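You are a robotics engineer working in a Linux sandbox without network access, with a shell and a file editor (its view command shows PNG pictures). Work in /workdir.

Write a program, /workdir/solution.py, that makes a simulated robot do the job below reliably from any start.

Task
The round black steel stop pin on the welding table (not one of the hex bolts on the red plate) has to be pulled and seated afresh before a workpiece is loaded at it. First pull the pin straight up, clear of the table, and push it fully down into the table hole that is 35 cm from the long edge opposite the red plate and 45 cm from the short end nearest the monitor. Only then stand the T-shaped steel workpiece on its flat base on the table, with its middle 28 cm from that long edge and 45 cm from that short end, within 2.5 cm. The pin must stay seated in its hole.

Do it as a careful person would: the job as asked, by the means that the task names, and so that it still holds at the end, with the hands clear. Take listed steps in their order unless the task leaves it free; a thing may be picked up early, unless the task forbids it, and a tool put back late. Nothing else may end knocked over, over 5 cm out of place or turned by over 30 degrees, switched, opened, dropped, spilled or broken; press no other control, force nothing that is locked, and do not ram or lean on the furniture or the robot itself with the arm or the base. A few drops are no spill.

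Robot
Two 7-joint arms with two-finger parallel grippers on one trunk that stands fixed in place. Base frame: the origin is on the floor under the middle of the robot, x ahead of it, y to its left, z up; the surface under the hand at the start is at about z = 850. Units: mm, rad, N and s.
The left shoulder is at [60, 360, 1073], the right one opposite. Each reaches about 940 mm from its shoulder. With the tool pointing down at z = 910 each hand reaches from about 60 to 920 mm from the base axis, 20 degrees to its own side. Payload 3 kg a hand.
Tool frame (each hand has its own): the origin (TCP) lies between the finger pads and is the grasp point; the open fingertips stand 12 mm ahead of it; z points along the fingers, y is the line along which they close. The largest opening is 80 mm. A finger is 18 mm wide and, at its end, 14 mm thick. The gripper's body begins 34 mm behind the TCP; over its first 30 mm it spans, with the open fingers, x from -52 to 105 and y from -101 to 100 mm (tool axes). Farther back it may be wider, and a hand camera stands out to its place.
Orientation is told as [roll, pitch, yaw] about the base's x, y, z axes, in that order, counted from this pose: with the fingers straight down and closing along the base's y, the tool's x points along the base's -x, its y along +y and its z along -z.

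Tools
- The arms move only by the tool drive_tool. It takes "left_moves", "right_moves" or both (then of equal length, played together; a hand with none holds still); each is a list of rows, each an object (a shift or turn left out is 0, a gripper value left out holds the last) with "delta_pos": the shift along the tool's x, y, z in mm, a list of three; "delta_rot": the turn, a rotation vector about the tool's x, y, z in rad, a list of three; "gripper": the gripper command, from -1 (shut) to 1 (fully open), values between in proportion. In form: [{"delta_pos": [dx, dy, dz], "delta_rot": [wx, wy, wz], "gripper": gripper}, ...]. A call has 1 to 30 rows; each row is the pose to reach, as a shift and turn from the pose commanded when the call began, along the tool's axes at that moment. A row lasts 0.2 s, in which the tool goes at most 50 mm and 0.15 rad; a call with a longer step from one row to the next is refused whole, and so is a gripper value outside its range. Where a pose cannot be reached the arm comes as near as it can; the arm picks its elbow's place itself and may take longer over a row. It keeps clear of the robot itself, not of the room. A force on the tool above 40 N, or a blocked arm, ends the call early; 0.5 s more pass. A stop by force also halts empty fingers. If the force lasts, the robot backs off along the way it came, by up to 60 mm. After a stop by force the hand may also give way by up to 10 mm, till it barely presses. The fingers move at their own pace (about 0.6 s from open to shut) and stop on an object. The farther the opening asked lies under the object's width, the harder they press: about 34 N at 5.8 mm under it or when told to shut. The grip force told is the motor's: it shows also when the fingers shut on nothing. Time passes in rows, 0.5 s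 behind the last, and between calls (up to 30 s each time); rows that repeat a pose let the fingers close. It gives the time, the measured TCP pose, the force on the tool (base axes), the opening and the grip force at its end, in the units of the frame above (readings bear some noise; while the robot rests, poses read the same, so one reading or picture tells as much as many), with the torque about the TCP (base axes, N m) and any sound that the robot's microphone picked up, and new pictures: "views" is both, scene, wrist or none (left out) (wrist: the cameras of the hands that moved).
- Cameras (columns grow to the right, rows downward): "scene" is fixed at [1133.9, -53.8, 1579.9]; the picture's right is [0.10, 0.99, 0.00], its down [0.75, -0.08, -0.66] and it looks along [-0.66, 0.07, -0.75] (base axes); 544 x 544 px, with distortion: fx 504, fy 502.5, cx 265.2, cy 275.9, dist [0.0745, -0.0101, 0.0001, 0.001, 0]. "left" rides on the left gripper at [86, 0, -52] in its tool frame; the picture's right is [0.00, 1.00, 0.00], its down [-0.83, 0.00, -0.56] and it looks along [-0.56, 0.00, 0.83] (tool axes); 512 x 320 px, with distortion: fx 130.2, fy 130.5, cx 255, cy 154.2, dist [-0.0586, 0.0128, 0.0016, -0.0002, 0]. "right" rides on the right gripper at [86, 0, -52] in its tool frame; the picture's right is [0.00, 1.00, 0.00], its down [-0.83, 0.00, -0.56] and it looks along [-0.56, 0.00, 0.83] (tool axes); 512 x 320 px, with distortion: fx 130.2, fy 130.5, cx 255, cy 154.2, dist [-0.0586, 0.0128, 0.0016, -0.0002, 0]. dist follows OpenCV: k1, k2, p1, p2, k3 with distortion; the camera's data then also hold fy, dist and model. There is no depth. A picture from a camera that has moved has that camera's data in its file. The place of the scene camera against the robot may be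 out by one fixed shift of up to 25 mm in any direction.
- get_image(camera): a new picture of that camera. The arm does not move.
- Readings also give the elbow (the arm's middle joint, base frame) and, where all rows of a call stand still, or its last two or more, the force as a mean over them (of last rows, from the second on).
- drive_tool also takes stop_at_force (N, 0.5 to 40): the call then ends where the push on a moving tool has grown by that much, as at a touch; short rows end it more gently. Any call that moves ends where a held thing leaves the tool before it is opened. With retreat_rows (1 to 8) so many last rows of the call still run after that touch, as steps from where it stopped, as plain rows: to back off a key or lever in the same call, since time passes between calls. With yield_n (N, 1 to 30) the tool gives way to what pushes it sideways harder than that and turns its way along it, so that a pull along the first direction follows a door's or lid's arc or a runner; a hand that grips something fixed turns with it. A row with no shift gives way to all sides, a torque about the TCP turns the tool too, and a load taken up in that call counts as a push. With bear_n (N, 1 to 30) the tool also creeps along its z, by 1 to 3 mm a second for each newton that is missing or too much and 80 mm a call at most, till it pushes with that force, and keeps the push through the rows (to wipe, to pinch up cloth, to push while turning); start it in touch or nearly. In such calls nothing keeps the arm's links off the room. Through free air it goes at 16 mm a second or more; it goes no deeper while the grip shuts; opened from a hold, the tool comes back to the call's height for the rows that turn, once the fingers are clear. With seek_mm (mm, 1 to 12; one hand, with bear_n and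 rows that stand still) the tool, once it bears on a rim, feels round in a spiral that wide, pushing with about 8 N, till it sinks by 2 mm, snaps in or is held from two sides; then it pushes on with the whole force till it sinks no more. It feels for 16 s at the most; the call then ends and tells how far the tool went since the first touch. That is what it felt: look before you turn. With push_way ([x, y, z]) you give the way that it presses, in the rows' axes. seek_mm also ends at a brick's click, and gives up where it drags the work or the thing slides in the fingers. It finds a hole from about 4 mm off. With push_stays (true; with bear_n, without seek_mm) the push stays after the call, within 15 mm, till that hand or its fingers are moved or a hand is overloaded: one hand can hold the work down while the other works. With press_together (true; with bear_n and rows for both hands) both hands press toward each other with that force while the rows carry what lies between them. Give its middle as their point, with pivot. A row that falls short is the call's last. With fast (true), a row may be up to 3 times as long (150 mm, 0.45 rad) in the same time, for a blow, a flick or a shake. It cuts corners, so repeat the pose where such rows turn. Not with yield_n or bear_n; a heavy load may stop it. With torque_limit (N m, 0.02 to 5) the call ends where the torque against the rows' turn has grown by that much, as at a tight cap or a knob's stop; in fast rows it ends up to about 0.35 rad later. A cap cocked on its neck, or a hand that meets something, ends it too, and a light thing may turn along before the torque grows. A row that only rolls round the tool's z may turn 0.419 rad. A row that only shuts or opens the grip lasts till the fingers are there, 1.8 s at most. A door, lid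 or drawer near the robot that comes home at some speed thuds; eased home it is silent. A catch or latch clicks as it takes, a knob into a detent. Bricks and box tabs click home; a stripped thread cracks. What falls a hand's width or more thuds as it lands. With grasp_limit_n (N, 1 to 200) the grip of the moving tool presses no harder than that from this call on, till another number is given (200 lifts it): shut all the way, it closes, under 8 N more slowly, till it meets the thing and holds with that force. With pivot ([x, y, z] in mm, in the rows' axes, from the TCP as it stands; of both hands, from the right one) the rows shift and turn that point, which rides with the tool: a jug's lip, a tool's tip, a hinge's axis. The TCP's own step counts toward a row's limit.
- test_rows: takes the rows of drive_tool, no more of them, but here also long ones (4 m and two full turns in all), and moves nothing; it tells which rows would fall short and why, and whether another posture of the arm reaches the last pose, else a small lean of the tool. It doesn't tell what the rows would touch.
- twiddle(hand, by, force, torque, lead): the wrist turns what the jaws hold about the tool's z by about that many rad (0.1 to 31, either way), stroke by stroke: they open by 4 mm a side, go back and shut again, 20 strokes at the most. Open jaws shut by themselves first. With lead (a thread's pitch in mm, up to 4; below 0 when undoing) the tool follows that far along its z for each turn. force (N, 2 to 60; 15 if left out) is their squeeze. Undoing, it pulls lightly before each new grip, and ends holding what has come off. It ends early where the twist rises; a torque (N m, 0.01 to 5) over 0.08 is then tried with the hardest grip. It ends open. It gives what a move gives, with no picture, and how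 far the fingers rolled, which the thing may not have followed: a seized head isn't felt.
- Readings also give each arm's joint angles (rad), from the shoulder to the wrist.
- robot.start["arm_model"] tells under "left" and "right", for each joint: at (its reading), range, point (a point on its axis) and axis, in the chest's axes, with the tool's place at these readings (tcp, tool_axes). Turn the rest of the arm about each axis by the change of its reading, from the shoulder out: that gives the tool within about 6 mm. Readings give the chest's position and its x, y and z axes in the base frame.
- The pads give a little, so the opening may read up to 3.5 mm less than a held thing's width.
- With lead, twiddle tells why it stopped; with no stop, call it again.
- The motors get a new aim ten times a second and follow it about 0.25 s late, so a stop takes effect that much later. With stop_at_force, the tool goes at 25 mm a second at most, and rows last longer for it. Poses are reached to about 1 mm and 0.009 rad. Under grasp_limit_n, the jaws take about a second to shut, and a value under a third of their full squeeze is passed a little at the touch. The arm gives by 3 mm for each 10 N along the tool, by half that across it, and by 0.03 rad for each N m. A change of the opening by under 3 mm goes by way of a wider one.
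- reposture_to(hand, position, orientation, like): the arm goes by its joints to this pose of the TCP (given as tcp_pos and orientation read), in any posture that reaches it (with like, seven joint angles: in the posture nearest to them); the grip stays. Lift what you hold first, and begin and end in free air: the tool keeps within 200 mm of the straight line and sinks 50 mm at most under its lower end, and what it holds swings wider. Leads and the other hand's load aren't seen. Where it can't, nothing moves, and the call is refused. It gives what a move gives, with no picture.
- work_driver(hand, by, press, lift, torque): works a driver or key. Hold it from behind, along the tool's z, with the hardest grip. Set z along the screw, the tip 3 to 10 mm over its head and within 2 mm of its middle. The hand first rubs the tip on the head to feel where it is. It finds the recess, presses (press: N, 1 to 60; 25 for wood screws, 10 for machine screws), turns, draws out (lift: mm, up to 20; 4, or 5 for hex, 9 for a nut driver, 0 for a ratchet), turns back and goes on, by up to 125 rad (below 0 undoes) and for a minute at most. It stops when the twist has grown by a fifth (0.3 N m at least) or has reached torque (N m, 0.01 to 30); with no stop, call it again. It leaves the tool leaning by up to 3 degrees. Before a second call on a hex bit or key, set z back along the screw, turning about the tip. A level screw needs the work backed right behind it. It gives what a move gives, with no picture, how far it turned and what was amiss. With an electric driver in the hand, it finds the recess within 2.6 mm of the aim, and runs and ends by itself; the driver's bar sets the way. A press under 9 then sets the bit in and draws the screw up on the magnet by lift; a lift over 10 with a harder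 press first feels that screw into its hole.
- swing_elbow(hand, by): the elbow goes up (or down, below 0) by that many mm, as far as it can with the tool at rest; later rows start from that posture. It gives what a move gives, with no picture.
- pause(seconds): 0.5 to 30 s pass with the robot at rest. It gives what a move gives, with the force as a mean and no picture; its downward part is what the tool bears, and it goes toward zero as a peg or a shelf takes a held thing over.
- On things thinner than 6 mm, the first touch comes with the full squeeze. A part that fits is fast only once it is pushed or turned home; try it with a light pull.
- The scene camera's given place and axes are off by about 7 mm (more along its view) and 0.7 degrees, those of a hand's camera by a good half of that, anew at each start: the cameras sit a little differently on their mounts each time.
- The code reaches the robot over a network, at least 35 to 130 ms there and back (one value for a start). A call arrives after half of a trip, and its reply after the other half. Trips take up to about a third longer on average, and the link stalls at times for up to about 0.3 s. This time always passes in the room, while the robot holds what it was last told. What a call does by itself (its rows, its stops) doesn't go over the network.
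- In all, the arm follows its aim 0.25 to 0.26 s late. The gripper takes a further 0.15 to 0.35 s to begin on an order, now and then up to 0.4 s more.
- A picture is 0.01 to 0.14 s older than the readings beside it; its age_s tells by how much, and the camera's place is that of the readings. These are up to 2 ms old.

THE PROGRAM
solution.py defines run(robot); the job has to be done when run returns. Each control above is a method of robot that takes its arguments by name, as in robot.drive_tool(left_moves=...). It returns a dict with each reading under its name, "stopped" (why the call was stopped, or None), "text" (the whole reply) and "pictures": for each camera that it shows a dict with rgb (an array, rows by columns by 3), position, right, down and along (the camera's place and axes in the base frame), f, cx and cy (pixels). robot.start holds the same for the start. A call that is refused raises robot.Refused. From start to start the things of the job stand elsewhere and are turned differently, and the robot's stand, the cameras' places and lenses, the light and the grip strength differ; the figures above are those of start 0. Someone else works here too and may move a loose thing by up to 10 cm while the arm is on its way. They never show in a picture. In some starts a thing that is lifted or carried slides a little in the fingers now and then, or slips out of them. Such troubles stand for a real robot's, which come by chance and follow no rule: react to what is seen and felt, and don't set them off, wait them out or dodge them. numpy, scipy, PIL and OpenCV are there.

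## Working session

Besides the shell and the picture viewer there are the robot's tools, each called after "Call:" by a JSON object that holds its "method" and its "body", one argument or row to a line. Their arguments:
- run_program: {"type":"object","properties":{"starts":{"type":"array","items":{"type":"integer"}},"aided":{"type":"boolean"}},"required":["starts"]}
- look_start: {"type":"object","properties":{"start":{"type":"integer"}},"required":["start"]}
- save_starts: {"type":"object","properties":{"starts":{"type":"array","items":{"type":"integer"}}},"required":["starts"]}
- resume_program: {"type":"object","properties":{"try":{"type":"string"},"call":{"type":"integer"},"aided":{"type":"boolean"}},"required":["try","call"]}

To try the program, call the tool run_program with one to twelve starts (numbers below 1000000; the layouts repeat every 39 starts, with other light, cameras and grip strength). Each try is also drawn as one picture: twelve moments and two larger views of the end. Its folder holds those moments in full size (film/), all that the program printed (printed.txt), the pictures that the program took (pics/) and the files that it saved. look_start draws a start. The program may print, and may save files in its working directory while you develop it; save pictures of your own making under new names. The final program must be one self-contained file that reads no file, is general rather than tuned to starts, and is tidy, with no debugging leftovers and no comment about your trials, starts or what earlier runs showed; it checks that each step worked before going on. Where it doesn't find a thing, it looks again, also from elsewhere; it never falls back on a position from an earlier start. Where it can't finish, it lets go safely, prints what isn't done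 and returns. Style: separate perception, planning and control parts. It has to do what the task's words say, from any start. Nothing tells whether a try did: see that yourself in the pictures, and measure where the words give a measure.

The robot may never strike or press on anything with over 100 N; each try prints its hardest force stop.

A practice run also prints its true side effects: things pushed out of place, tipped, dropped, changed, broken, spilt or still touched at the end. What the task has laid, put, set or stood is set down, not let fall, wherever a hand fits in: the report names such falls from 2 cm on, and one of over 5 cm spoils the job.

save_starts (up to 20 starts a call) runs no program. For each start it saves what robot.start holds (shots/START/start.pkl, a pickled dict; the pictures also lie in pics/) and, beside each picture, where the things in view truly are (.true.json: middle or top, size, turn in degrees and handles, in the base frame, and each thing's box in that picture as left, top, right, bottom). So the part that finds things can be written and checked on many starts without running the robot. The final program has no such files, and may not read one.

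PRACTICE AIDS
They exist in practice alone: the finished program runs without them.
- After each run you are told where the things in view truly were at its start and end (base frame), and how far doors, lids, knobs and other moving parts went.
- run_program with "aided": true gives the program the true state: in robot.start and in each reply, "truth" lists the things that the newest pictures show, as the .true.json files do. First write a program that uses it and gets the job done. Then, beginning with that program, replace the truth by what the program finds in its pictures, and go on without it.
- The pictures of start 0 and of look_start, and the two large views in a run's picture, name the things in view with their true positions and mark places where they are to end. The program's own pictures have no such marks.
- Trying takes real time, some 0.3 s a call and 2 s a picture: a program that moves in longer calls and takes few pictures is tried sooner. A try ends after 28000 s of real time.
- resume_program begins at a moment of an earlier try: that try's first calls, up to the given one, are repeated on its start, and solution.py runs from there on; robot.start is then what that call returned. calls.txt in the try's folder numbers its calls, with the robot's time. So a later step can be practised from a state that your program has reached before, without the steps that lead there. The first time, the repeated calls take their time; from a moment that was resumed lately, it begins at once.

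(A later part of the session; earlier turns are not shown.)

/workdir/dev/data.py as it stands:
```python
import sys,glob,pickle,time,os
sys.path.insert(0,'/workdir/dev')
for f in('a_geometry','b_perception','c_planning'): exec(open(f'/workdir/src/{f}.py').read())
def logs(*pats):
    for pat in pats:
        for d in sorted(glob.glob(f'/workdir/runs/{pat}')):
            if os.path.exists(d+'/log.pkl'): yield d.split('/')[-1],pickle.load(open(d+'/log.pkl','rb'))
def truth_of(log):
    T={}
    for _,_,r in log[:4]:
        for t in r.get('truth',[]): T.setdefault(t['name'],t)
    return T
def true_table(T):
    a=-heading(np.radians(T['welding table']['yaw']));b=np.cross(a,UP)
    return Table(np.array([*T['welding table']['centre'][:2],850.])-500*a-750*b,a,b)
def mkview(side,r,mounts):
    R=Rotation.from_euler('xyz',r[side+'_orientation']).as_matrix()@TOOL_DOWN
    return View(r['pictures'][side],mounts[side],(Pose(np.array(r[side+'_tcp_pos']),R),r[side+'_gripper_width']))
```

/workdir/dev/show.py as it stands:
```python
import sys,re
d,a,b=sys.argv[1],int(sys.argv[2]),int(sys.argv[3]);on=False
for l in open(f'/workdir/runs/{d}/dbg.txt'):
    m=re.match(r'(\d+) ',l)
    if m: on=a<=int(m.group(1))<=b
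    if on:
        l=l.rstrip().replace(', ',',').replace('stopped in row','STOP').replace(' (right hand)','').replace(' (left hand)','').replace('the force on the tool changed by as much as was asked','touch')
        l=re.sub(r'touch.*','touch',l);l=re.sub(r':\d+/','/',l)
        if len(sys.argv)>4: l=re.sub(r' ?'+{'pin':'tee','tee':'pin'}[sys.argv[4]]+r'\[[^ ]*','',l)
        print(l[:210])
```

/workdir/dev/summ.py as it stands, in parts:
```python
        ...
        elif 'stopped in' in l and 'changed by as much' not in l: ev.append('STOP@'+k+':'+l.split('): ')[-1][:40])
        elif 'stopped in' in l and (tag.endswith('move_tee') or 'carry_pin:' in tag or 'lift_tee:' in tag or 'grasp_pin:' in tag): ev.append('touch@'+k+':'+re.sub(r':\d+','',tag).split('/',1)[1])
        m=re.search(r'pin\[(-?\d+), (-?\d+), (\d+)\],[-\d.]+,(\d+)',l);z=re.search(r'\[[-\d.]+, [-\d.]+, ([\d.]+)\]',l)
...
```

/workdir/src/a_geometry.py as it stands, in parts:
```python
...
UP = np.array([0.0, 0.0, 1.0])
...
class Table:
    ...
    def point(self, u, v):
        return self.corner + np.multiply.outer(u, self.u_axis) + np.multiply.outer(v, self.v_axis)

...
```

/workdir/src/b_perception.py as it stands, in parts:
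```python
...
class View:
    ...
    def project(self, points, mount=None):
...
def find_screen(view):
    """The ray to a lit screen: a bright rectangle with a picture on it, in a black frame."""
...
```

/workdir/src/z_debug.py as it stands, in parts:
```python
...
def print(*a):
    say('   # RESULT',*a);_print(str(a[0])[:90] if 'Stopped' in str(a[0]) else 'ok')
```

Call:
{"method": "run_program", "body": {
  "starts": [117,118,119,120,121,122,123,124,125,126,127,128],
  "aided": true
}}

```text
start 117: the program ran to its end; ended at 160 s after 60 calls; force stops 0; side effects: none; picture: runs/019_start117/film.png
truly, at the start (base frame, mm): steel stop pin middle [750.0, 250.0, 855.0], turned 180.0 degrees; fifth row seventh column table hole top [750.0, 50.0, 824.0], turned 180.0 degrees; tacked steel tee middle [696.0, -260.0, 875.0], turned 180.0 degrees; welding table middle [900.0, -250.0, 425.0], turned 180.0 degrees
truly, at the end (base frame, mm): steel stop pin middle [750.0, 50.0, 855.0], turned -180.0 degrees; fifth row seventh column table hole top [750.0, 50.0, 824.0], turned 180.0 degrees; tacked steel tee middle [681.0, 49.0, 875.0], turned -180.0 degrees; welding table middle [900.0, -250.0, 425.0], turned 180.0 degrees
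ok

start 118: the program ran to its end; ended at 179 s after 67 calls; force stops 0; side effects: none; picture: runs/019_start118/film.png
truly, at the start (base frame, mm): steel stop pin middle [750.0, 200.0, 855.0], turned 180.0 degrees; fifth row seventh column table hole top [750.0, 0.0, 824.0], turned 180.0 degrees; tacked steel tee middle [841.0, -31.0, 875.0], turned 180.0 degrees; welding table middle [900.0, -300.0, 425.0], turned 180.0 degrees
truly, at the end (base frame, mm): steel stop pin middle [750.0, 0.0, 855.0], turned -179.0 degrees; fifth row seventh column table hole top [750.0, 0.0, 824.0], turned 180.0 degrees; tacked steel tee middle [680.0, 0.0, 875.0], turned -180.0 degrees; welding table middle [900.0, -300.0, 425.0], turned 180.0 degrees
truly, parts that move: pliers handle turns from 24 (shut) to 0 (open) degrees: -0 at the start, -0 to -0 on the way, -0 at the end
ok

start 119: the program ran to its end; ended at 161 s after 59 calls; force stops 0; side effects: none; picture: runs/019_start119/film.png
truly, at the start (base frame, mm): steel stop pin middle [750.0, 300.0, 855.0], turned 180.0 degrees; fifth row seventh column table hole top [750.0, 100.0, 824.0], turned 180.0 degrees; tacked steel tee middle [771.0, -112.0, 875.0], turned 180.0 degrees; welding table middle [900.0, -200.0, 425.0], turned 180.0 degrees
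truly, at the end (base frame, mm): steel stop pin middle [750.0, 100.0, 855.0], turned 180.0 degrees; fifth row seventh column table hole top [750.0, 100.0, 824.0], turned 180.0 degrees; tacked steel tee middle [680.0, 101.0, 875.0], turned 180.0 degrees; welding table middle [900.0, -200.0, 425.0], turned 180.0 degrees
ok

start 120: the program ran to its end; ended at 173 s after 63 calls; force stops 0; side effects: none; picture: runs/019_start120/film.png
truly, at the start (base frame, mm): steel stop pin middle [750.0, 300.0, 855.0], turned 180.0 degrees; fifth row seventh column table hole top [750.0, 100.0, 824.0], turned 180.0 degrees; tacked steel tee middle [919.0, 48.0, 875.0], turned 180.0 degrees; welding table middle [900.0, -200.0, 425.0], turned 180.0 degrees
truly, at the end (base frame, mm): steel stop pin middle [750.0, 100.0, 855.0], turned 179.0 degrees; fifth row seventh column table hole top [750.0, 100.0, 824.0], turned 180.0 degrees; tacked steel tee middle [678.0, 100.0, 875.0], turned 180.0 degrees; welding table middle [900.0, -200.0, 425.0], turned 180.0 degrees; pliers handle middle [525.0, -589.0, 856.0], turned to -0.0 degrees (shut 24.0, open 0.0); welding pliers middle [541.0, -616.0, 857.0], turned -173.0 degrees
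truly, parts that move: pliers handle turns from 24 (shut) to 0 (open) degrees: -0 at the start, -0 to -0 on the way, -0 at the end
ok

start 121: the program ran to its end; ended at 169 s after 65 calls; force stops 0; side effects: none; picture: runs/019_start121/film.png
truly, at the start (base frame, mm): steel stop pin middle [750.0, 250.0, 855.0], turned -180.0 degrees; fifth row seventh column table hole top [750.0, 50.0, 824.0], turned -180.0 degrees; tacked steel tee middle [707.0, -188.0, 875.0], turned -180.0 degrees; welding table middle [900.0, -250.0, 425.0], turned -180.0 degrees
truly, at the end (base frame, mm): steel stop pin middle [750.0, 50.0, 855.0], turned -180.0 degrees; fifth row seventh column table hole top [750.0, 50.0, 824.0], turned -180.0 degrees; tacked steel tee middle [679.0, 52.0, 875.0], turned -180.0 degrees; welding table middle [900.0, -250.0, 425.0], turned -180.0 degrees
truly, parts that move: pliers handle turns from 24 (shut) to 0 (open) degrees: -0 at the start, -0 to -0 on the way, -0 at the end
ok

start 122: the program ran to its end; ended at 194 s after 71 calls; force stops 0; side effects: none; picture: runs/019_start122/film.png
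truly, at the start (base frame, mm): steel stop pin middle [200.0, -800.0, 855.0], turned 90.0 degrees; fifth row seventh column table hole top [0.0, -800.0, 824.0], turned 90.0 degrees; tacked steel tee middle [7.0, -1061.0, 875.0], turned 90.0 degrees; welding table middle [-300.0, -950.0, 425.0], turned 90.0 degrees
truly, at the end (base frame, mm): steel stop pin middle [0.0, -800.0, 855.0], turned 91.0 degrees; fifth row seventh column table hole top [0.0, -800.0, 824.0], turned 90.0 degrees; tacked steel tee middle [0.0, -730.0, 875.0], turned 90.0 degrees; welding table middle [-300.0, -950.0, 425.0], turned 90.0 degrees
ok

start 123: the program ran to its end; ended at 166 s after 62 calls; force stops 0; side effects: none; picture: runs/019_start123/film.png
truly, at the start (base frame, mm): steel stop pin middle [750.0, 200.0, 855.0], turned 180.0 degrees; fifth row seventh column table hole top [750.0, 0.0, 824.0], turned 180.0 degrees; tacked steel tee middle [668.0, -315.0, 875.0], turned 180.0 degrees; welding table middle [900.0, -300.0, 425.0], turned 180.0 degrees
truly, at the end (base frame, mm): steel stop pin middle [750.0, 0.0, 855.0], turned -179.0 degrees; fifth row seventh column table hole top [750.0, 0.0, 824.0], turned 180.0 degrees; tacked steel tee middle [680.0, 1.0, 875.0], turned -180.0 degrees; welding table middle [900.0, -300.0, 425.0], turned 180.0 degrees
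ok

start 124: the program ran to its end; ended at 192 s after 69 calls; force stops 0; side effects: none; picture: runs/019_start124/film.png
truly, at the start (base frame, mm): steel stop pin middle [750.0, 250.0, 855.0], turned 180.0 degrees; fifth row seventh column table hole top [750.0, 50.0, 824.0], turned 180.0 degrees; tacked steel tee middle [724.0, -45.0, 875.0], turned 180.0 degrees; welding table middle [900.0, -250.0, 425.0], turned 180.0 degrees
truly, at the end (base frame, mm): steel stop pin middle [750.0, 50.0, 855.0], turned -180.0 degrees; fifth row seventh column table hole top [750.0, 50.0, 824.0], turned 180.0 degrees; tacked steel tee middle [681.0, 50.0, 875.0], turned -180.0 degrees; welding table middle [900.0, -250.0, 425.0], turned 180.0 degrees
ok

start 125: the program ran to its end; ended at 166 s after 57 calls; force stops 0; side effects: none; picture: runs/019_start125/film.png
truly, at the start (base frame, mm): steel stop pin middle [750.0, 250.0, 855.0], turned 180.0 degrees; fifth row seventh column table hole top [750.0, 50.0, 824.0], turned 180.0 degrees; tacked steel tee middle [880.0, -108.0, 875.0], turned 180.0 degrees; welding table middle [900.0, -250.0, 425.0], turned 180.0 degrees
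truly, at the end (base frame, mm): steel stop pin middle [750.0, 50.0, 855.0], turned -180.0 degrees; fifth row seventh column table hole top [750.0, 50.0, 824.0], turned 180.0 degrees; tacked steel tee middle [679.0, 49.0, 875.0], turned -180.0 degrees; welding table middle [900.0, -250.0, 425.0], turned 180.0 degrees
truly, parts that move: pliers handle turns from 24 (shut) to 0 (open) degrees: -0 at the start, -0 to -0 on the way, -0 at the end
ok

start 126: the program ran to its end; ended at 176 s after 67 calls; force stops 0; side effects: none; picture: runs/019_start126/film.png
truly, at the start (base frame, mm): steel stop pin middle [750.0, 300.0, 855.0], turned 180.0 degrees; fifth row seventh column table hole top [750.0, 100.0, 824.0], turned 180.0 degrees; tacked steel tee middle [898.0, -32.0, 875.0], turned 180.0 degrees; welding table middle [900.0, -200.0, 425.0], turned 180.0 degrees
truly, at the end (base frame, mm): steel stop pin middle [750.0, 100.0, 855.0], turned 180.0 degrees; fifth row seventh column table hole top [750.0, 100.0, 824.0], turned 180.0 degrees; tacked steel tee middle [680.0, 99.0, 875.0], turned 180.0 degrees; welding table middle [900.0, -200.0, 425.0], turned 180.0 degrees
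ok

start 127: the program ran to its end; ended at 157 s after 56 calls; force stops 0; side effects: none; picture: runs/019_start127/film.png
truly, at the start (base frame, mm): steel stop pin middle [750.0, 250.0, 855.0], turned 180.0 degrees; fifth row seventh column table hole top [750.0, 50.0, 824.0], turned 180.0 degrees; tacked steel tee middle [877.0, -49.0, 875.0], turned 180.0 degrees; welding table middle [900.0, -250.0, 425.0], turned 180.0 degrees
truly, at the end (base frame, mm): steel stop pin middle [750.0, 50.0, 855.0], turned 180.0 degrees; fifth row seventh column table hole top [750.0, 50.0, 824.0], turned 180.0 degrees; tacked steel tee middle [681.0, 51.0, 875.0], turned 180.0 degrees; welding table middle [900.0, -250.0, 425.0], turned 180.0 degrees
ok

start 128: the program ran to its end; ended at 192 s after 74 calls; force stops 0; side effects: none; picture: runs/019_start128/film.png
truly, at the start (base frame, mm): steel stop pin middle [750.0, 250.0, 855.0], turned -180.0 degrees; fifth row seventh column table hole top [750.0, 50.0, 824.0], turned -180.0 degrees; tacked steel tee middle [732.0, -120.0, 875.0], turned 180.0 degrees; welding table middle [900.0, -250.0, 425.0], turned -180.0 degrees
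truly, at the end (base frame, mm): steel stop pin middle [750.0, 50.0, 855.0], turned -178.0 degrees; fifth row seventh column table hole top [750.0, 50.0, 824.0], turned -180.0 degrees; tacked steel tee middle [681.0, 50.0, 875.0], turned 180.0 degrees; welding table middle [900.0, -250.0, 425.0], turned -180.0 degrees; pliers handle middle [526.0, -667.0, 856.0], turned to -0.0 degrees (shut 24.0, open 0.0)
truly, parts that move: pliers handle turns from 24 (shut) to 0 (open) degrees: -0 at the start, -0 to -0 on the way, -0 at the end
ok
```

```bash
cd /workdir && sed -i "s/sum(bool(re.search(r'hook:\\\\d+\/feel',l)) for l in L)/sum(bool(re.search(r'hook(:\\\\d+)?\/feel',l)) for l in L)/; s/'carry_pin:' in tag or 'lift_tee:' in tag or 'grasp_pin:' in tag/re.search('(carry_pin|lift_tee|grasp_pin)\/feel',tag)/" dev/summ.py && python dev/summ.py 019
```

```text
117 fr 2 pin 0.47,0.21 hook 1 push 1 top 898.4,898.0 tee .85,.83,.81,.86,.94
118 fr 2 pin 0.36,0.42 hook 1 push 1 top 898.4,898.1 tee .96,.75,.73,.96,.82,.91,.93 touch@51:place_tee/move_tee
119 fr 2 pin 0.42,0.42 hook 1 push 1 top 898.3,898.2 tee .93,.82,.83,.81,.85
120 fr 2 pin 0.41,0.21 hook 1 push 1 top 898.2,898.3 tee .92,.77,.79,.69,.75,.78,.85
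121 fr 2 pin 0.31,0.42 hook 1 push 1 top 897.9,898.2 tee .76,.78,.82,.48,.82,.88,.94
122 fr 2 pin 0.02,0.01,0.27,0.41 hook 1 push 1 top 898.5,898.3 tee .94,.83,.80,.87,.82,.86,.82 touch@54:place_tee/move_tee
123 fr 2 pin 0.43,0.21 hook 1 push 1 top 898.2,898.4 tee .95,.82,.86,.87,.94
124 fr 2 pin 0.3,0.42 hook 1 push 1 top 898.2,898.2 tee .83,.89,.79,.88,.89,.83,.95
125 fr 2 pin 0.38,0.42 hook 1 push 1 top 898.1,898.2 tee .87,.81,.82,.97,.95
126 fr 2 pin 0.32,0.42 hook 1 push 1 top 898.3,898.1 tee .89,.75,.74,.75,.79,.79,.83
127 fr 2 pin 0.28,0.21 hook 1 push 1 top 898.1,898.0 tee .96,.76,.78,.95,.94
128 fr 2 pin 0.36,0.21 hook 1 push 1 top 898.3,898.2 tee .83,.82,.81,.57,.95,.86,.88,.88,.83
```

Call:
{"method": "run_program", "body": {
  "starts": [129,130,131,132,133,134,135,136,137,138,139,140],
  "aided": true
}}

```text
start 129: the program ran to its end; ended at 164 s after 58 calls; force stops 0; side effects: none; picture: runs/020_start129/film.png
truly, at the start (base frame, mm): steel stop pin middle [800.0, 250.0, 855.0], turned 180.0 degrees; fifth row seventh column table hole top [800.0, 50.0, 824.0], turned 180.0 degrees; tacked steel tee middle [747.0, -125.0, 875.0], turned 180.0 degrees; welding table middle [950.0, -250.0, 425.0], turned 180.0 degrees
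truly, at the end (base frame, mm): steel stop pin middle [800.0, 50.0, 855.0], turned 179.0 degrees; fifth row seventh column table hole top [800.0, 50.0, 824.0], turned 180.0 degrees; tacked steel tee middle [730.0, 46.0, 875.0], turned -180.0 degrees; welding table middle [950.0, -250.0, 425.0], turned 180.0 degrees
truly, parts that move: pliers handle turns from 24 (shut) to 0 (open) degrees: -0 at the start, -0 to -0 on the way, -0 at the end
ok

start 130: the program ran to its end; ended at 131 s after 47 calls; force stops 0; side effects: none; picture: runs/020_start130/film.png
truly, at the start (base frame, mm): steel stop pin middle [750.0, 250.0, 855.0], turned 180.0 degrees; fifth row seventh column table hole top [750.0, 50.0, 824.0], turned 180.0 degrees; tacked steel tee middle [936.0, -131.0, 875.0], turned 180.0 degrees; welding table middle [900.0, -250.0, 425.0], turned 180.0 degrees
truly, at the end (base frame, mm): steel stop pin middle [750.0, 50.0, 855.0], turned -180.0 degrees; fifth row seventh column table hole top [750.0, 50.0, 824.0], turned 180.0 degrees; tacked steel tee middle [954.0, -76.0, 875.0], turned -177.0 degrees; welding table middle [900.0, -250.0, 425.0], turned 180.0 degrees; sooty gas nozzle middle [1054.0, -302.0, 883.0], turned -93.0 degrees; black hex bolt middle [1250.0, -151.0, 857.0], turned 180.0 degrees
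Stopped: the workpiece is out of reach. Not done: stand the workpiece in its place.

start 131: the program ran to its end; ended at 158 s after 58 calls; force stops 0; side effects: none; picture: runs/020_start131/film.png
truly, at the start (base frame, mm): steel stop pin middle [750.0, 300.0, 855.0], turned 180.0 degrees; fifth row seventh column table hole top [750.0, 100.0, 824.0], turned 180.0 degrees; tacked steel tee middle [863.0, 13.0, 875.0], turned 180.0 degrees; welding table middle [900.0, -200.0, 425.0], turned 180.0 degrees
truly, at the end (base frame, mm): steel stop pin middle [750.0, 100.0, 855.0], turned 180.0 degrees; fifth row seventh column table hole top [750.0, 100.0, 824.0], turned 180.0 degrees; tacked steel tee middle [680.0, 99.0, 875.0], turned -180.0 degrees; welding table middle [900.0, -200.0, 425.0], turned 180.0 degrees
ok

start 132: the program ran to its end; ended at 160 s after 56 calls; force stops 0; side effects: none; picture: runs/020_start132/film.png
truly, at the start (base frame, mm): steel stop pin middle [800.0, 250.0, 855.0], turned 180.0 degrees; fifth row seventh column table hole top [800.0, 50.0, 824.0], turned 180.0 degrees; tacked steel tee middle [880.0, 44.0, 875.0], turned 180.0 degrees; welding table middle [950.0, -250.0, 425.0], turned 180.0 degrees
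truly, at the end (base frame, mm): steel stop pin middle [800.0, 50.0, 855.0], turned -180.0 degrees; fifth row seventh column table hole top [800.0, 50.0, 824.0], turned 180.0 degrees; tacked steel tee middle [730.0, 48.0, 875.0], turned -180.0 degrees; welding table middle [950.0, -250.0, 425.0], turned 180.0 degrees
ok

start 133: the program ran to its end; ended at 200 s after 70 calls; force stops 0; side effects: none; picture: runs/020_start133/film.png
truly, at the start (base frame, mm): steel stop pin middle [800.0, 250.0, 855.0], turned 180.0 degrees; fifth row seventh column table hole top [800.0, 50.0, 824.0], turned 180.0 degrees; tacked steel tee middle [929.0, -88.0, 875.0], turned 180.0 degrees; welding table middle [950.0, -250.0, 425.0], turned 180.0 degrees
truly, at the end (base frame, mm): steel stop pin middle [800.0, 50.0, 855.0], turned -180.0 degrees; fifth row seventh column table hole top [800.0, 50.0, 824.0], turned 180.0 degrees; tacked steel tee middle [731.0, 50.0, 875.0], turned -180.0 degrees; welding table middle [950.0, -250.0, 425.0], turned 180.0 degrees
ok

start 134: the program ran to its end; ended at 30 s after 7 calls; force stops 0; side effects: none; picture: runs/020_start134/film.png
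truly, at the start (base frame, mm): steel stop pin middle [750.0, 300.0, 855.0], turned 180.0 degrees; fifth row seventh column table hole top [750.0, 100.0, 824.0], turned 180.0 degrees; tacked steel tee middle [729.0, -195.0, 875.0], turned 180.0 degrees; welding table middle [900.0, -200.0, 425.0], turned 180.0 degrees
truly, at the end (base frame, mm): steel stop pin middle [750.0, 300.0, 855.0], turned 180.0 degrees; fifth row seventh column table hole top [750.0, 100.0, 824.0], turned 180.0 degrees; tacked steel tee middle [729.0, -195.0, 875.0], turned 180.0 degrees; welding table middle [900.0, -200.0, 425.0], turned 180.0 degrees; sooty gas nozzle middle [1054.0, -252.0, 883.0], turned -93.0 degrees; pliers handle middle [525.0, -602.0, 856.0], turned to -0.0 degrees (shut 24.0, open 0.0)
truly, parts that move: pliers handle turns from 24 (shut) to 0 (open) degrees: -0 at the start, -0 to -0 on the way, -0 at the end
Stopped: the pin and its hole are not both free and in reach. Not done: seat the pin in it

start 135: the program ran to its end; ended at 176 s after 63 calls; force stops 0; side effects: none; picture: runs/020_start135/film.png
truly, at the start (base frame, mm): steel stop pin middle [800.0, 200.0, 855.0], turned -180.0 degrees; fifth row seventh column table hole top [800.0, 0.0, 824.0], turned -180.0 degrees; tacked steel tee middle [713.0, -273.0, 875.0], turned -180.0 degrees; welding table middle [950.0, -300.0, 425.0], turned -180.0 degrees
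truly, at the end (base frame, mm): steel stop pin middle [800.0, 0.0, 855.0], turned -180.0 degrees; fifth row seventh column table hole top [800.0, 0.0, 824.0], turned -180.0 degrees; tacked steel tee middle [731.0, 1.0, 875.0], turned -180.0 degrees; welding table middle [950.0, -300.0, 425.0], turned -180.0 degrees
ok

start 136: the program ran to its end; ended at 166 s after 60 calls; force stops 0; side effects: none; picture: runs/020_start136/film.png
truly, at the start (base frame, mm): steel stop pin middle [750.0, 300.0, 855.0], turned 10.0 degrees; fifth row seventh column table hole top [750.0, 0.0, 824.0], turned 180.0 degrees; tacked steel tee middle [790.0, -8.0, 875.0], turned 180.0 degrees; welding table middle [900.0, -300.0, 425.0], turned 180.0 degrees
truly, at the end (base frame, mm): steel stop pin middle [750.0, 0.0, 855.0], turned 11.0 degrees; fifth row seventh column table hole top [750.0, 0.0, 824.0], turned 180.0 degrees; tacked steel tee middle [680.0, -2.0, 875.0], turned -180.0 degrees; welding table middle [900.0, -300.0, 425.0], turned 180.0 degrees
ok

start 137: the program ran to its end; ended at 29 s after 7 calls; force stops 0; side effects: none; picture: runs/020_start137/film.png
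truly, at the start (base frame, mm): steel stop pin middle [750.0, 250.0, 855.0], turned -180.0 degrees; fifth row seventh column table hole top [750.0, 50.0, 824.0], turned -180.0 degrees; tacked steel tee middle [816.0, -207.0, 875.0], turned -180.0 degrees; welding table middle [900.0, -250.0, 425.0], turned -180.0 degrees
truly, at the end (base frame, mm): steel stop pin middle [750.0, 250.0, 855.0], turned -180.0 degrees; fifth row seventh column table hole top [750.0, 50.0, 824.0], turned -180.0 degrees; tacked steel tee middle [816.0, -207.0, 875.0], turned -180.0 degrees; welding table middle [900.0, -250.0, 425.0], turned -180.0 degrees
truly, parts that move: pliers handle turns from 24 (shut) to 0 (open) degrees: -0 at the start, -0 to -0 on the way, -0 at the end
Stopped: the pin and its hole are not both free and in reach. Not done: seat the pin in it

start 138: the program ran to its end; ended at 178 s after 63 calls; force stops 0; side effects: none; picture: runs/020_start138/film.png
truly, at the start (base frame, mm): steel stop pin middle [750.0, 300.0, 855.0], turned 169.0 degrees; fifth row seventh column table hole top [750.0, 0.0, 824.0], turned 180.0 degrees; tacked steel tee middle [808.0, -175.0, 875.0], turned 180.0 degrees; welding table middle [900.0, -300.0, 425.0], turned 180.0 degrees
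truly, at the end (base frame, mm): steel stop pin middle [750.0, 0.0, 855.0], turned 168.0 degrees; fifth row seventh column table hole top [750.0, 0.0, 824.0], turned 180.0 degrees; tacked steel tee middle [680.0, 2.0, 875.0], turned -180.0 degrees; welding table middle [900.0, -300.0, 425.0], turned 180.0 degrees
ok

start 139: the program ran to its end; ended at 189 s after 70 calls; force stops 0; side effects: none; picture: runs/020_start139/film.png
truly, at the start (base frame, mm): steel stop pin middle [750.0, 300.0, 855.0], turned 180.0 degrees; fifth row seventh column table hole top [750.0, 100.0, 824.0], turned 180.0 degrees; tacked steel tee middle [794.0, -13.0, 875.0], turned 180.0 degrees; welding table middle [900.0, -200.0, 425.0], turned 180.0 degrees
truly, at the end (base frame, mm): steel stop pin middle [750.0, 100.0, 855.0], turned 180.0 degrees; fifth row seventh column table hole top [750.0, 100.0, 824.0], turned 180.0 degrees; tacked steel tee middle [681.0, 99.0, 875.0], turned -180.0 degrees; welding table middle [900.0, -200.0, 425.0], turned 180.0 degrees
ok

start 140: the program ran to its end; ended at 170 s after 61 calls; force stops 0; side effects: none; picture: runs/020_start140/film.png
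truly, at the start (base frame, mm): steel stop pin middle [750.0, 250.0, 855.0], turned 180.0 degrees; fifth row seventh column table hole top [750.0, 50.0, 824.0], turned 180.0 degrees; tacked steel tee middle [692.0, -242.0, 875.0], turned 180.0 degrees; welding table middle [900.0, -250.0, 425.0], turned 180.0 degrees
truly, at the end (base frame, mm): steel stop pin middle [750.0, 50.0, 855.0], turned -180.0 degrees; fifth row seventh column table hole top [750.0, 50.0, 824.0], turned 180.0 degrees; tacked steel tee middle [681.0, 50.0, 875.0], turned 180.0 degrees; welding table middle [900.0, -250.0, 425.0], turned 180.0 degrees
ok
```

```bash
cd /workdir && python dev/summ.py 020; for s in 134 137; do python dev/show.py 020_start$s 1 9 | cut -c1-120; done; python dev/show.py 020_start130 38 50 tee
```

```text
129 fr 2 pin 0.3,0.42 hook 1 push 1 top 898.9,899.0 tee .91,.88,.87,.53,.89,.83,.91
130 fr 2 pin 0.37,0.21 hook 1 push 1 top 898.3,898.1 tee .92,.82,.83,.78
131 fr 2 pin 0.38,0.42 hook 1 push 1 top 898.2,898.3 tee .93,.75,.75,.79,.87
132 fr 2 pin 0.42,0.42 hook 1 push 1 top 898.6,898.7 tee .82,.75,.73,.85,.89
133 fr 2 pin 0.42,0.21 hook 1 push 1 top 898.5,898.7 tee .99,.77,.77,.78,.78,.79,.92 touch@53:place_tee/move_tee
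134 fr 2 pin 0.42,0.42 hook 0 push 0 top  tee .89,.76
135 fr 2 pin 0.42,0.42 hook 1 push 1 top 899.6,899.5 tee .91,.86,.84,.51,.67,.94,.84,.95
136 fr 2 pin 0.35,0.42 hook 1 push 1 top 898.7,898.7 tee .84,.78,.84,.79,.91
137 fr 2 pin 0.44,0.42 hook 0 push 0 top  tee .95,.83
138 fr 2 pin 0.39,0.37 hook 1 push 1 top 898.2,898.2 tee .85,.82,.85,.80,.85,.95
139 fr 2 pin 0.4,0.21 hook 1 push 1 top 899.0,899.0 tee .90,.81,.82,.87,.81,.82,.88,.84,.88
140 fr 2 pin 0.45,0.21 hook 1 push 1 top 898.4,898.4 tee .82,.79,.84,.88,.93
1 l survey/use/travel 2.2 [421.9,400.0,1183.0] [-0.004,-0.002,-0.002] F [-0.5,-0.3,-0.3] w 80.0 0.1 | pin[750,300,855],1
2 r survey/look/travel 4.9 [408.3,-109.0,1273.1] [-0.002,0.001,0.627] F [-0.8,0.2,0.6] w 80.1 0.0 | pin[750,300,855],180
   # find_frame False
3 r survey/look/travel 8.2 [407.6,-106.3,1273.2] [0.002,-1.1,0.628] F [-0.2,-0.1,0.4] w 80.1 0.0 | pin[750,300,855],180.
   # find_frame True
4 r look_at/look/travel 13.9 [719.7,-455.3,1068.5] [0.0,-0.002,-1.005] F [0.2,-0.4,-0.1] w 80.1 0.0 | pin[750,300,855],1
   # pin_evidence [0.42 0.05 0.03] [749.4 298.9 850. ]
5 r look_at/use/travel 16.7 [416.5,-400.8,1183.3] [0.002,-0.002,0.0] F [-0.9,0.2,0.8] w 80.1 0.0 | pin[750,300,855],180.
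6 l look_at/look/travel 19.5 [670.7,233.6,1007.4] [0.007,0.0,0.716] F [0.6,-0.1,-0.8] w 80.0 0.0 | pin[750,300,855],180.
   # pin_evidence [0.42] [749.3 299.1 850. ]
   # find_tee 0.89 [ 715.4 -207.4  850. ] 89.5
7 r look_at/look/travel 30.3 [676.0,-217.3,1020.4] [-0.002,0.003,0.225] F [0.7,0.6,-0.2] w 80.1 0.1 | pin[750,300,855],1
   # find_tee 0.76 [ 727.9 -194.9  850. ] 90.0
   # RESULT Stopped: the pin and its hole are not both free and in reach. Not done: seat the pin in its hole; stand the 
1 l survey/use/travel 2.2 [420.4,398.7,1182.0] [-0.002,-0.003,-0.002] F [-0.6,0.1,0.5] w 79.9 0.1 | pin[750,250,855],-18
2 r survey/look/travel 4.6 [419.0,-124.1,1273.6] [0.0,-0.002,0.583] F [-0.5,-0.1,0.3] w 80.2 0.1 | pin[750,250,855],-180
   # find_frame False
3 r survey/look/travel 8.1 [417.9,-120.5,1273.1] [0.007,-1.099,0.581] F [-0.2,-0.1,0.4] w 80.2 0.0 | pin[750,250,855],-1
   # find_frame True
4 r look_at/look/travel 13.9 [725.0,-501.3,1071.7] [-0.004,-0.003,-1.068] F [0.1,0.0,0.0] w 80.2 0.0 | pin[750,250,855],
   # pin_evidence [0.44 0.09 0.05] [751.2 249.3 849.8]
5 r look_at/use/travel 17.3 [418.0,-401.6,1179.5] [0.002,-0.002,0.002] F [0.9,-0.7,-0.4] w 80.2 0.1 | pin[750,250,855],-
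6 l look_at/look/travel 20.2 [671.0,191.7,1011.1] [0.002,0.0,0.646] F [0.6,-0.3,-0.1] w 79.9 0.1 | pin[750,250,855],-180
   # pin_evidence [0.42] [750.2 249.6 849.8]
   # find_tee 0.95 [ 815.2 -179.9  849.8] 90.5
7 r look_at/look/travel 29.1 [776.0,-192.3,1019.3] [0.003,0.0,0.23] F [0.5,0.4,-0.0] w 80.2 0.1 | pin[750,250,855],-180.
   # find_tee 0.83 [ 817.7 -206.4  849.8] 90.0
   # RESULT Stopped: the pin and its hole are not both free and in reach. Not done: seat the pin in its hole; stand the 
38 l release/rise/travel 104.9 [750.7,49.8,930.8] [0.005,0.0,-0.422] F [0.0,0.5,-0.1] w 43.8 0.0 | tee[936,-131,875],180.0,0 |
39 l feel_pin_top/settle/travel 106.0 [749.9,48.2,930.8] [0.0,0.0,-0.424] F [-0.1,-0.0,-0.1] w 0.0 20.9 | tee[936,-131,875],180.0,0 |
40 l g/feel_pin_top/feel 108.6 [749.8,49.2,907.2] [-0.002,0.002,-0.424] F [0.0,-0.1,0.1] w 0.0 21.1 | tee[936,-131,875],180.0,0 |
41 l g/feel_pin_top/feel 114.1 [750.4,48.5,898.1] [0.0,0.002,-0.424] F [0.0,-0.3,-0.4] w 0.0 21.0 | tee[936,-131,875],180.0,0 | STOP 25: touch
42 l g/feel_pin_top/travel 115.2 [749.9,49.2,931.0] [0.0,0.0,-0.424] F [-0.7,0.3,1.3] w 0.0 21.2 | tee[936,-131,875],180.0,0 |
   # feel_pin_top 898.1
43 l use/rise/travel 116.2 [750.2,49.9,980.6] [0.0,0.0,-0.424] F [-0.2,-0.1,-0.8] w 0.0 20.9 | tee[936,-131,875],180.0,0 |
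44 l look_at/use/travel 119.9 [420.8,401.4,1181.7] [-0.002,0.0,-0.004] F [-0.5,0.0,-1.0] w 0.0 21.0 | tee[936,-131,875],180.0,0 |
45 r look_at/look/travel 124.0 [797.3,-169.1,1020.8] [-0.002,0.003,0.255] F [0.2,-0.1,-0.0] w 80.1 0.1 | tee[936,-131,875],180.0,0 |
   # find_tee 0.83 [ 935.8 -133.1  851. ] 90.0
   # plan_tee right roll 33 off 0 open 60 firm False
46 r hover_over_tee/look/travel 129.5 [892.3,-133.0,941.4] [-0.574,-0.003,1.571] F [0.3,-0.0,0.1] w 59.9 0.1 | tee[954,-76,875],-177.0,0 |
   # find_tee 0.78 [953.8 -77.  851. ] 92.5
   # plan_tee None
47 r let_go/rise/travel 131.2 [892.1,-132.7,979.6] [-0.574,-0.003,1.571] F [-0.5,-0.8,0.5] w 59.9 0.1 | tee[954,-76,875],-177.0,0 |
   # RESULT Stopped: the workpiece is out of reach. Not done: stand the workpiece in its place.
```

```bash
cd /workdir/dev && cat > t_mon.py <<'EOF'
from data import *
tiles=[]
for name,log in logs(*sys.argv[1:]):
    T=truth_of(log);tb=true_table(T);mounts={s:np.zeros(6) for s in('left','right')}
    for side,tag,r in [('left',0,log[0][2]),('right',0,log[0][2])]+log[1:3]:
        v=mkview(side,r,mounts);ray=find_screen(v);im=v.rgb[:,:,::-1].copy()
        m=v.project(tb.point(1027,-85)+369*UP);cv2.circle(im,tuple(int(x) for x in m),4,(0,255,0),1)
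        if ray is not None:
            p=v.project(v.place+1000*ray);cv2.circle(im,tuple(int(x) for x in p),20,(0,0,255),1);print(name,side,tag,ray.round(2))
        if ray is not None or tag and v.axes[2,2]>-0.3: tiles.append(cv2.resize(im,None,fx=1.35,fy=1.35,interpolation=cv2.INTER_CUBIC))
while len(tiles)%2: tiles.append(tiles[0]*0)
cv2.imwrite('/workdir/pics/s.png',np.vstack([np.hstack(tiles[i:i+2]) for i in range(0,len(tiles),2)]))
EOF
python t_mon.py 020_start134 020_start137 020_start131 020_start140
```

```text
020_start134 right survey:970/look/travel [ 0.89 -0.45  0.01]
020_start137 right survey:970/look/travel [ 0.89 -0.43 -0.16]
020_start131 left survey:970/look/travel [ 0.96  0.29 -0.  ]
020_start140 right survey:970/look/travel [0.85 0.53 0.  ]
```

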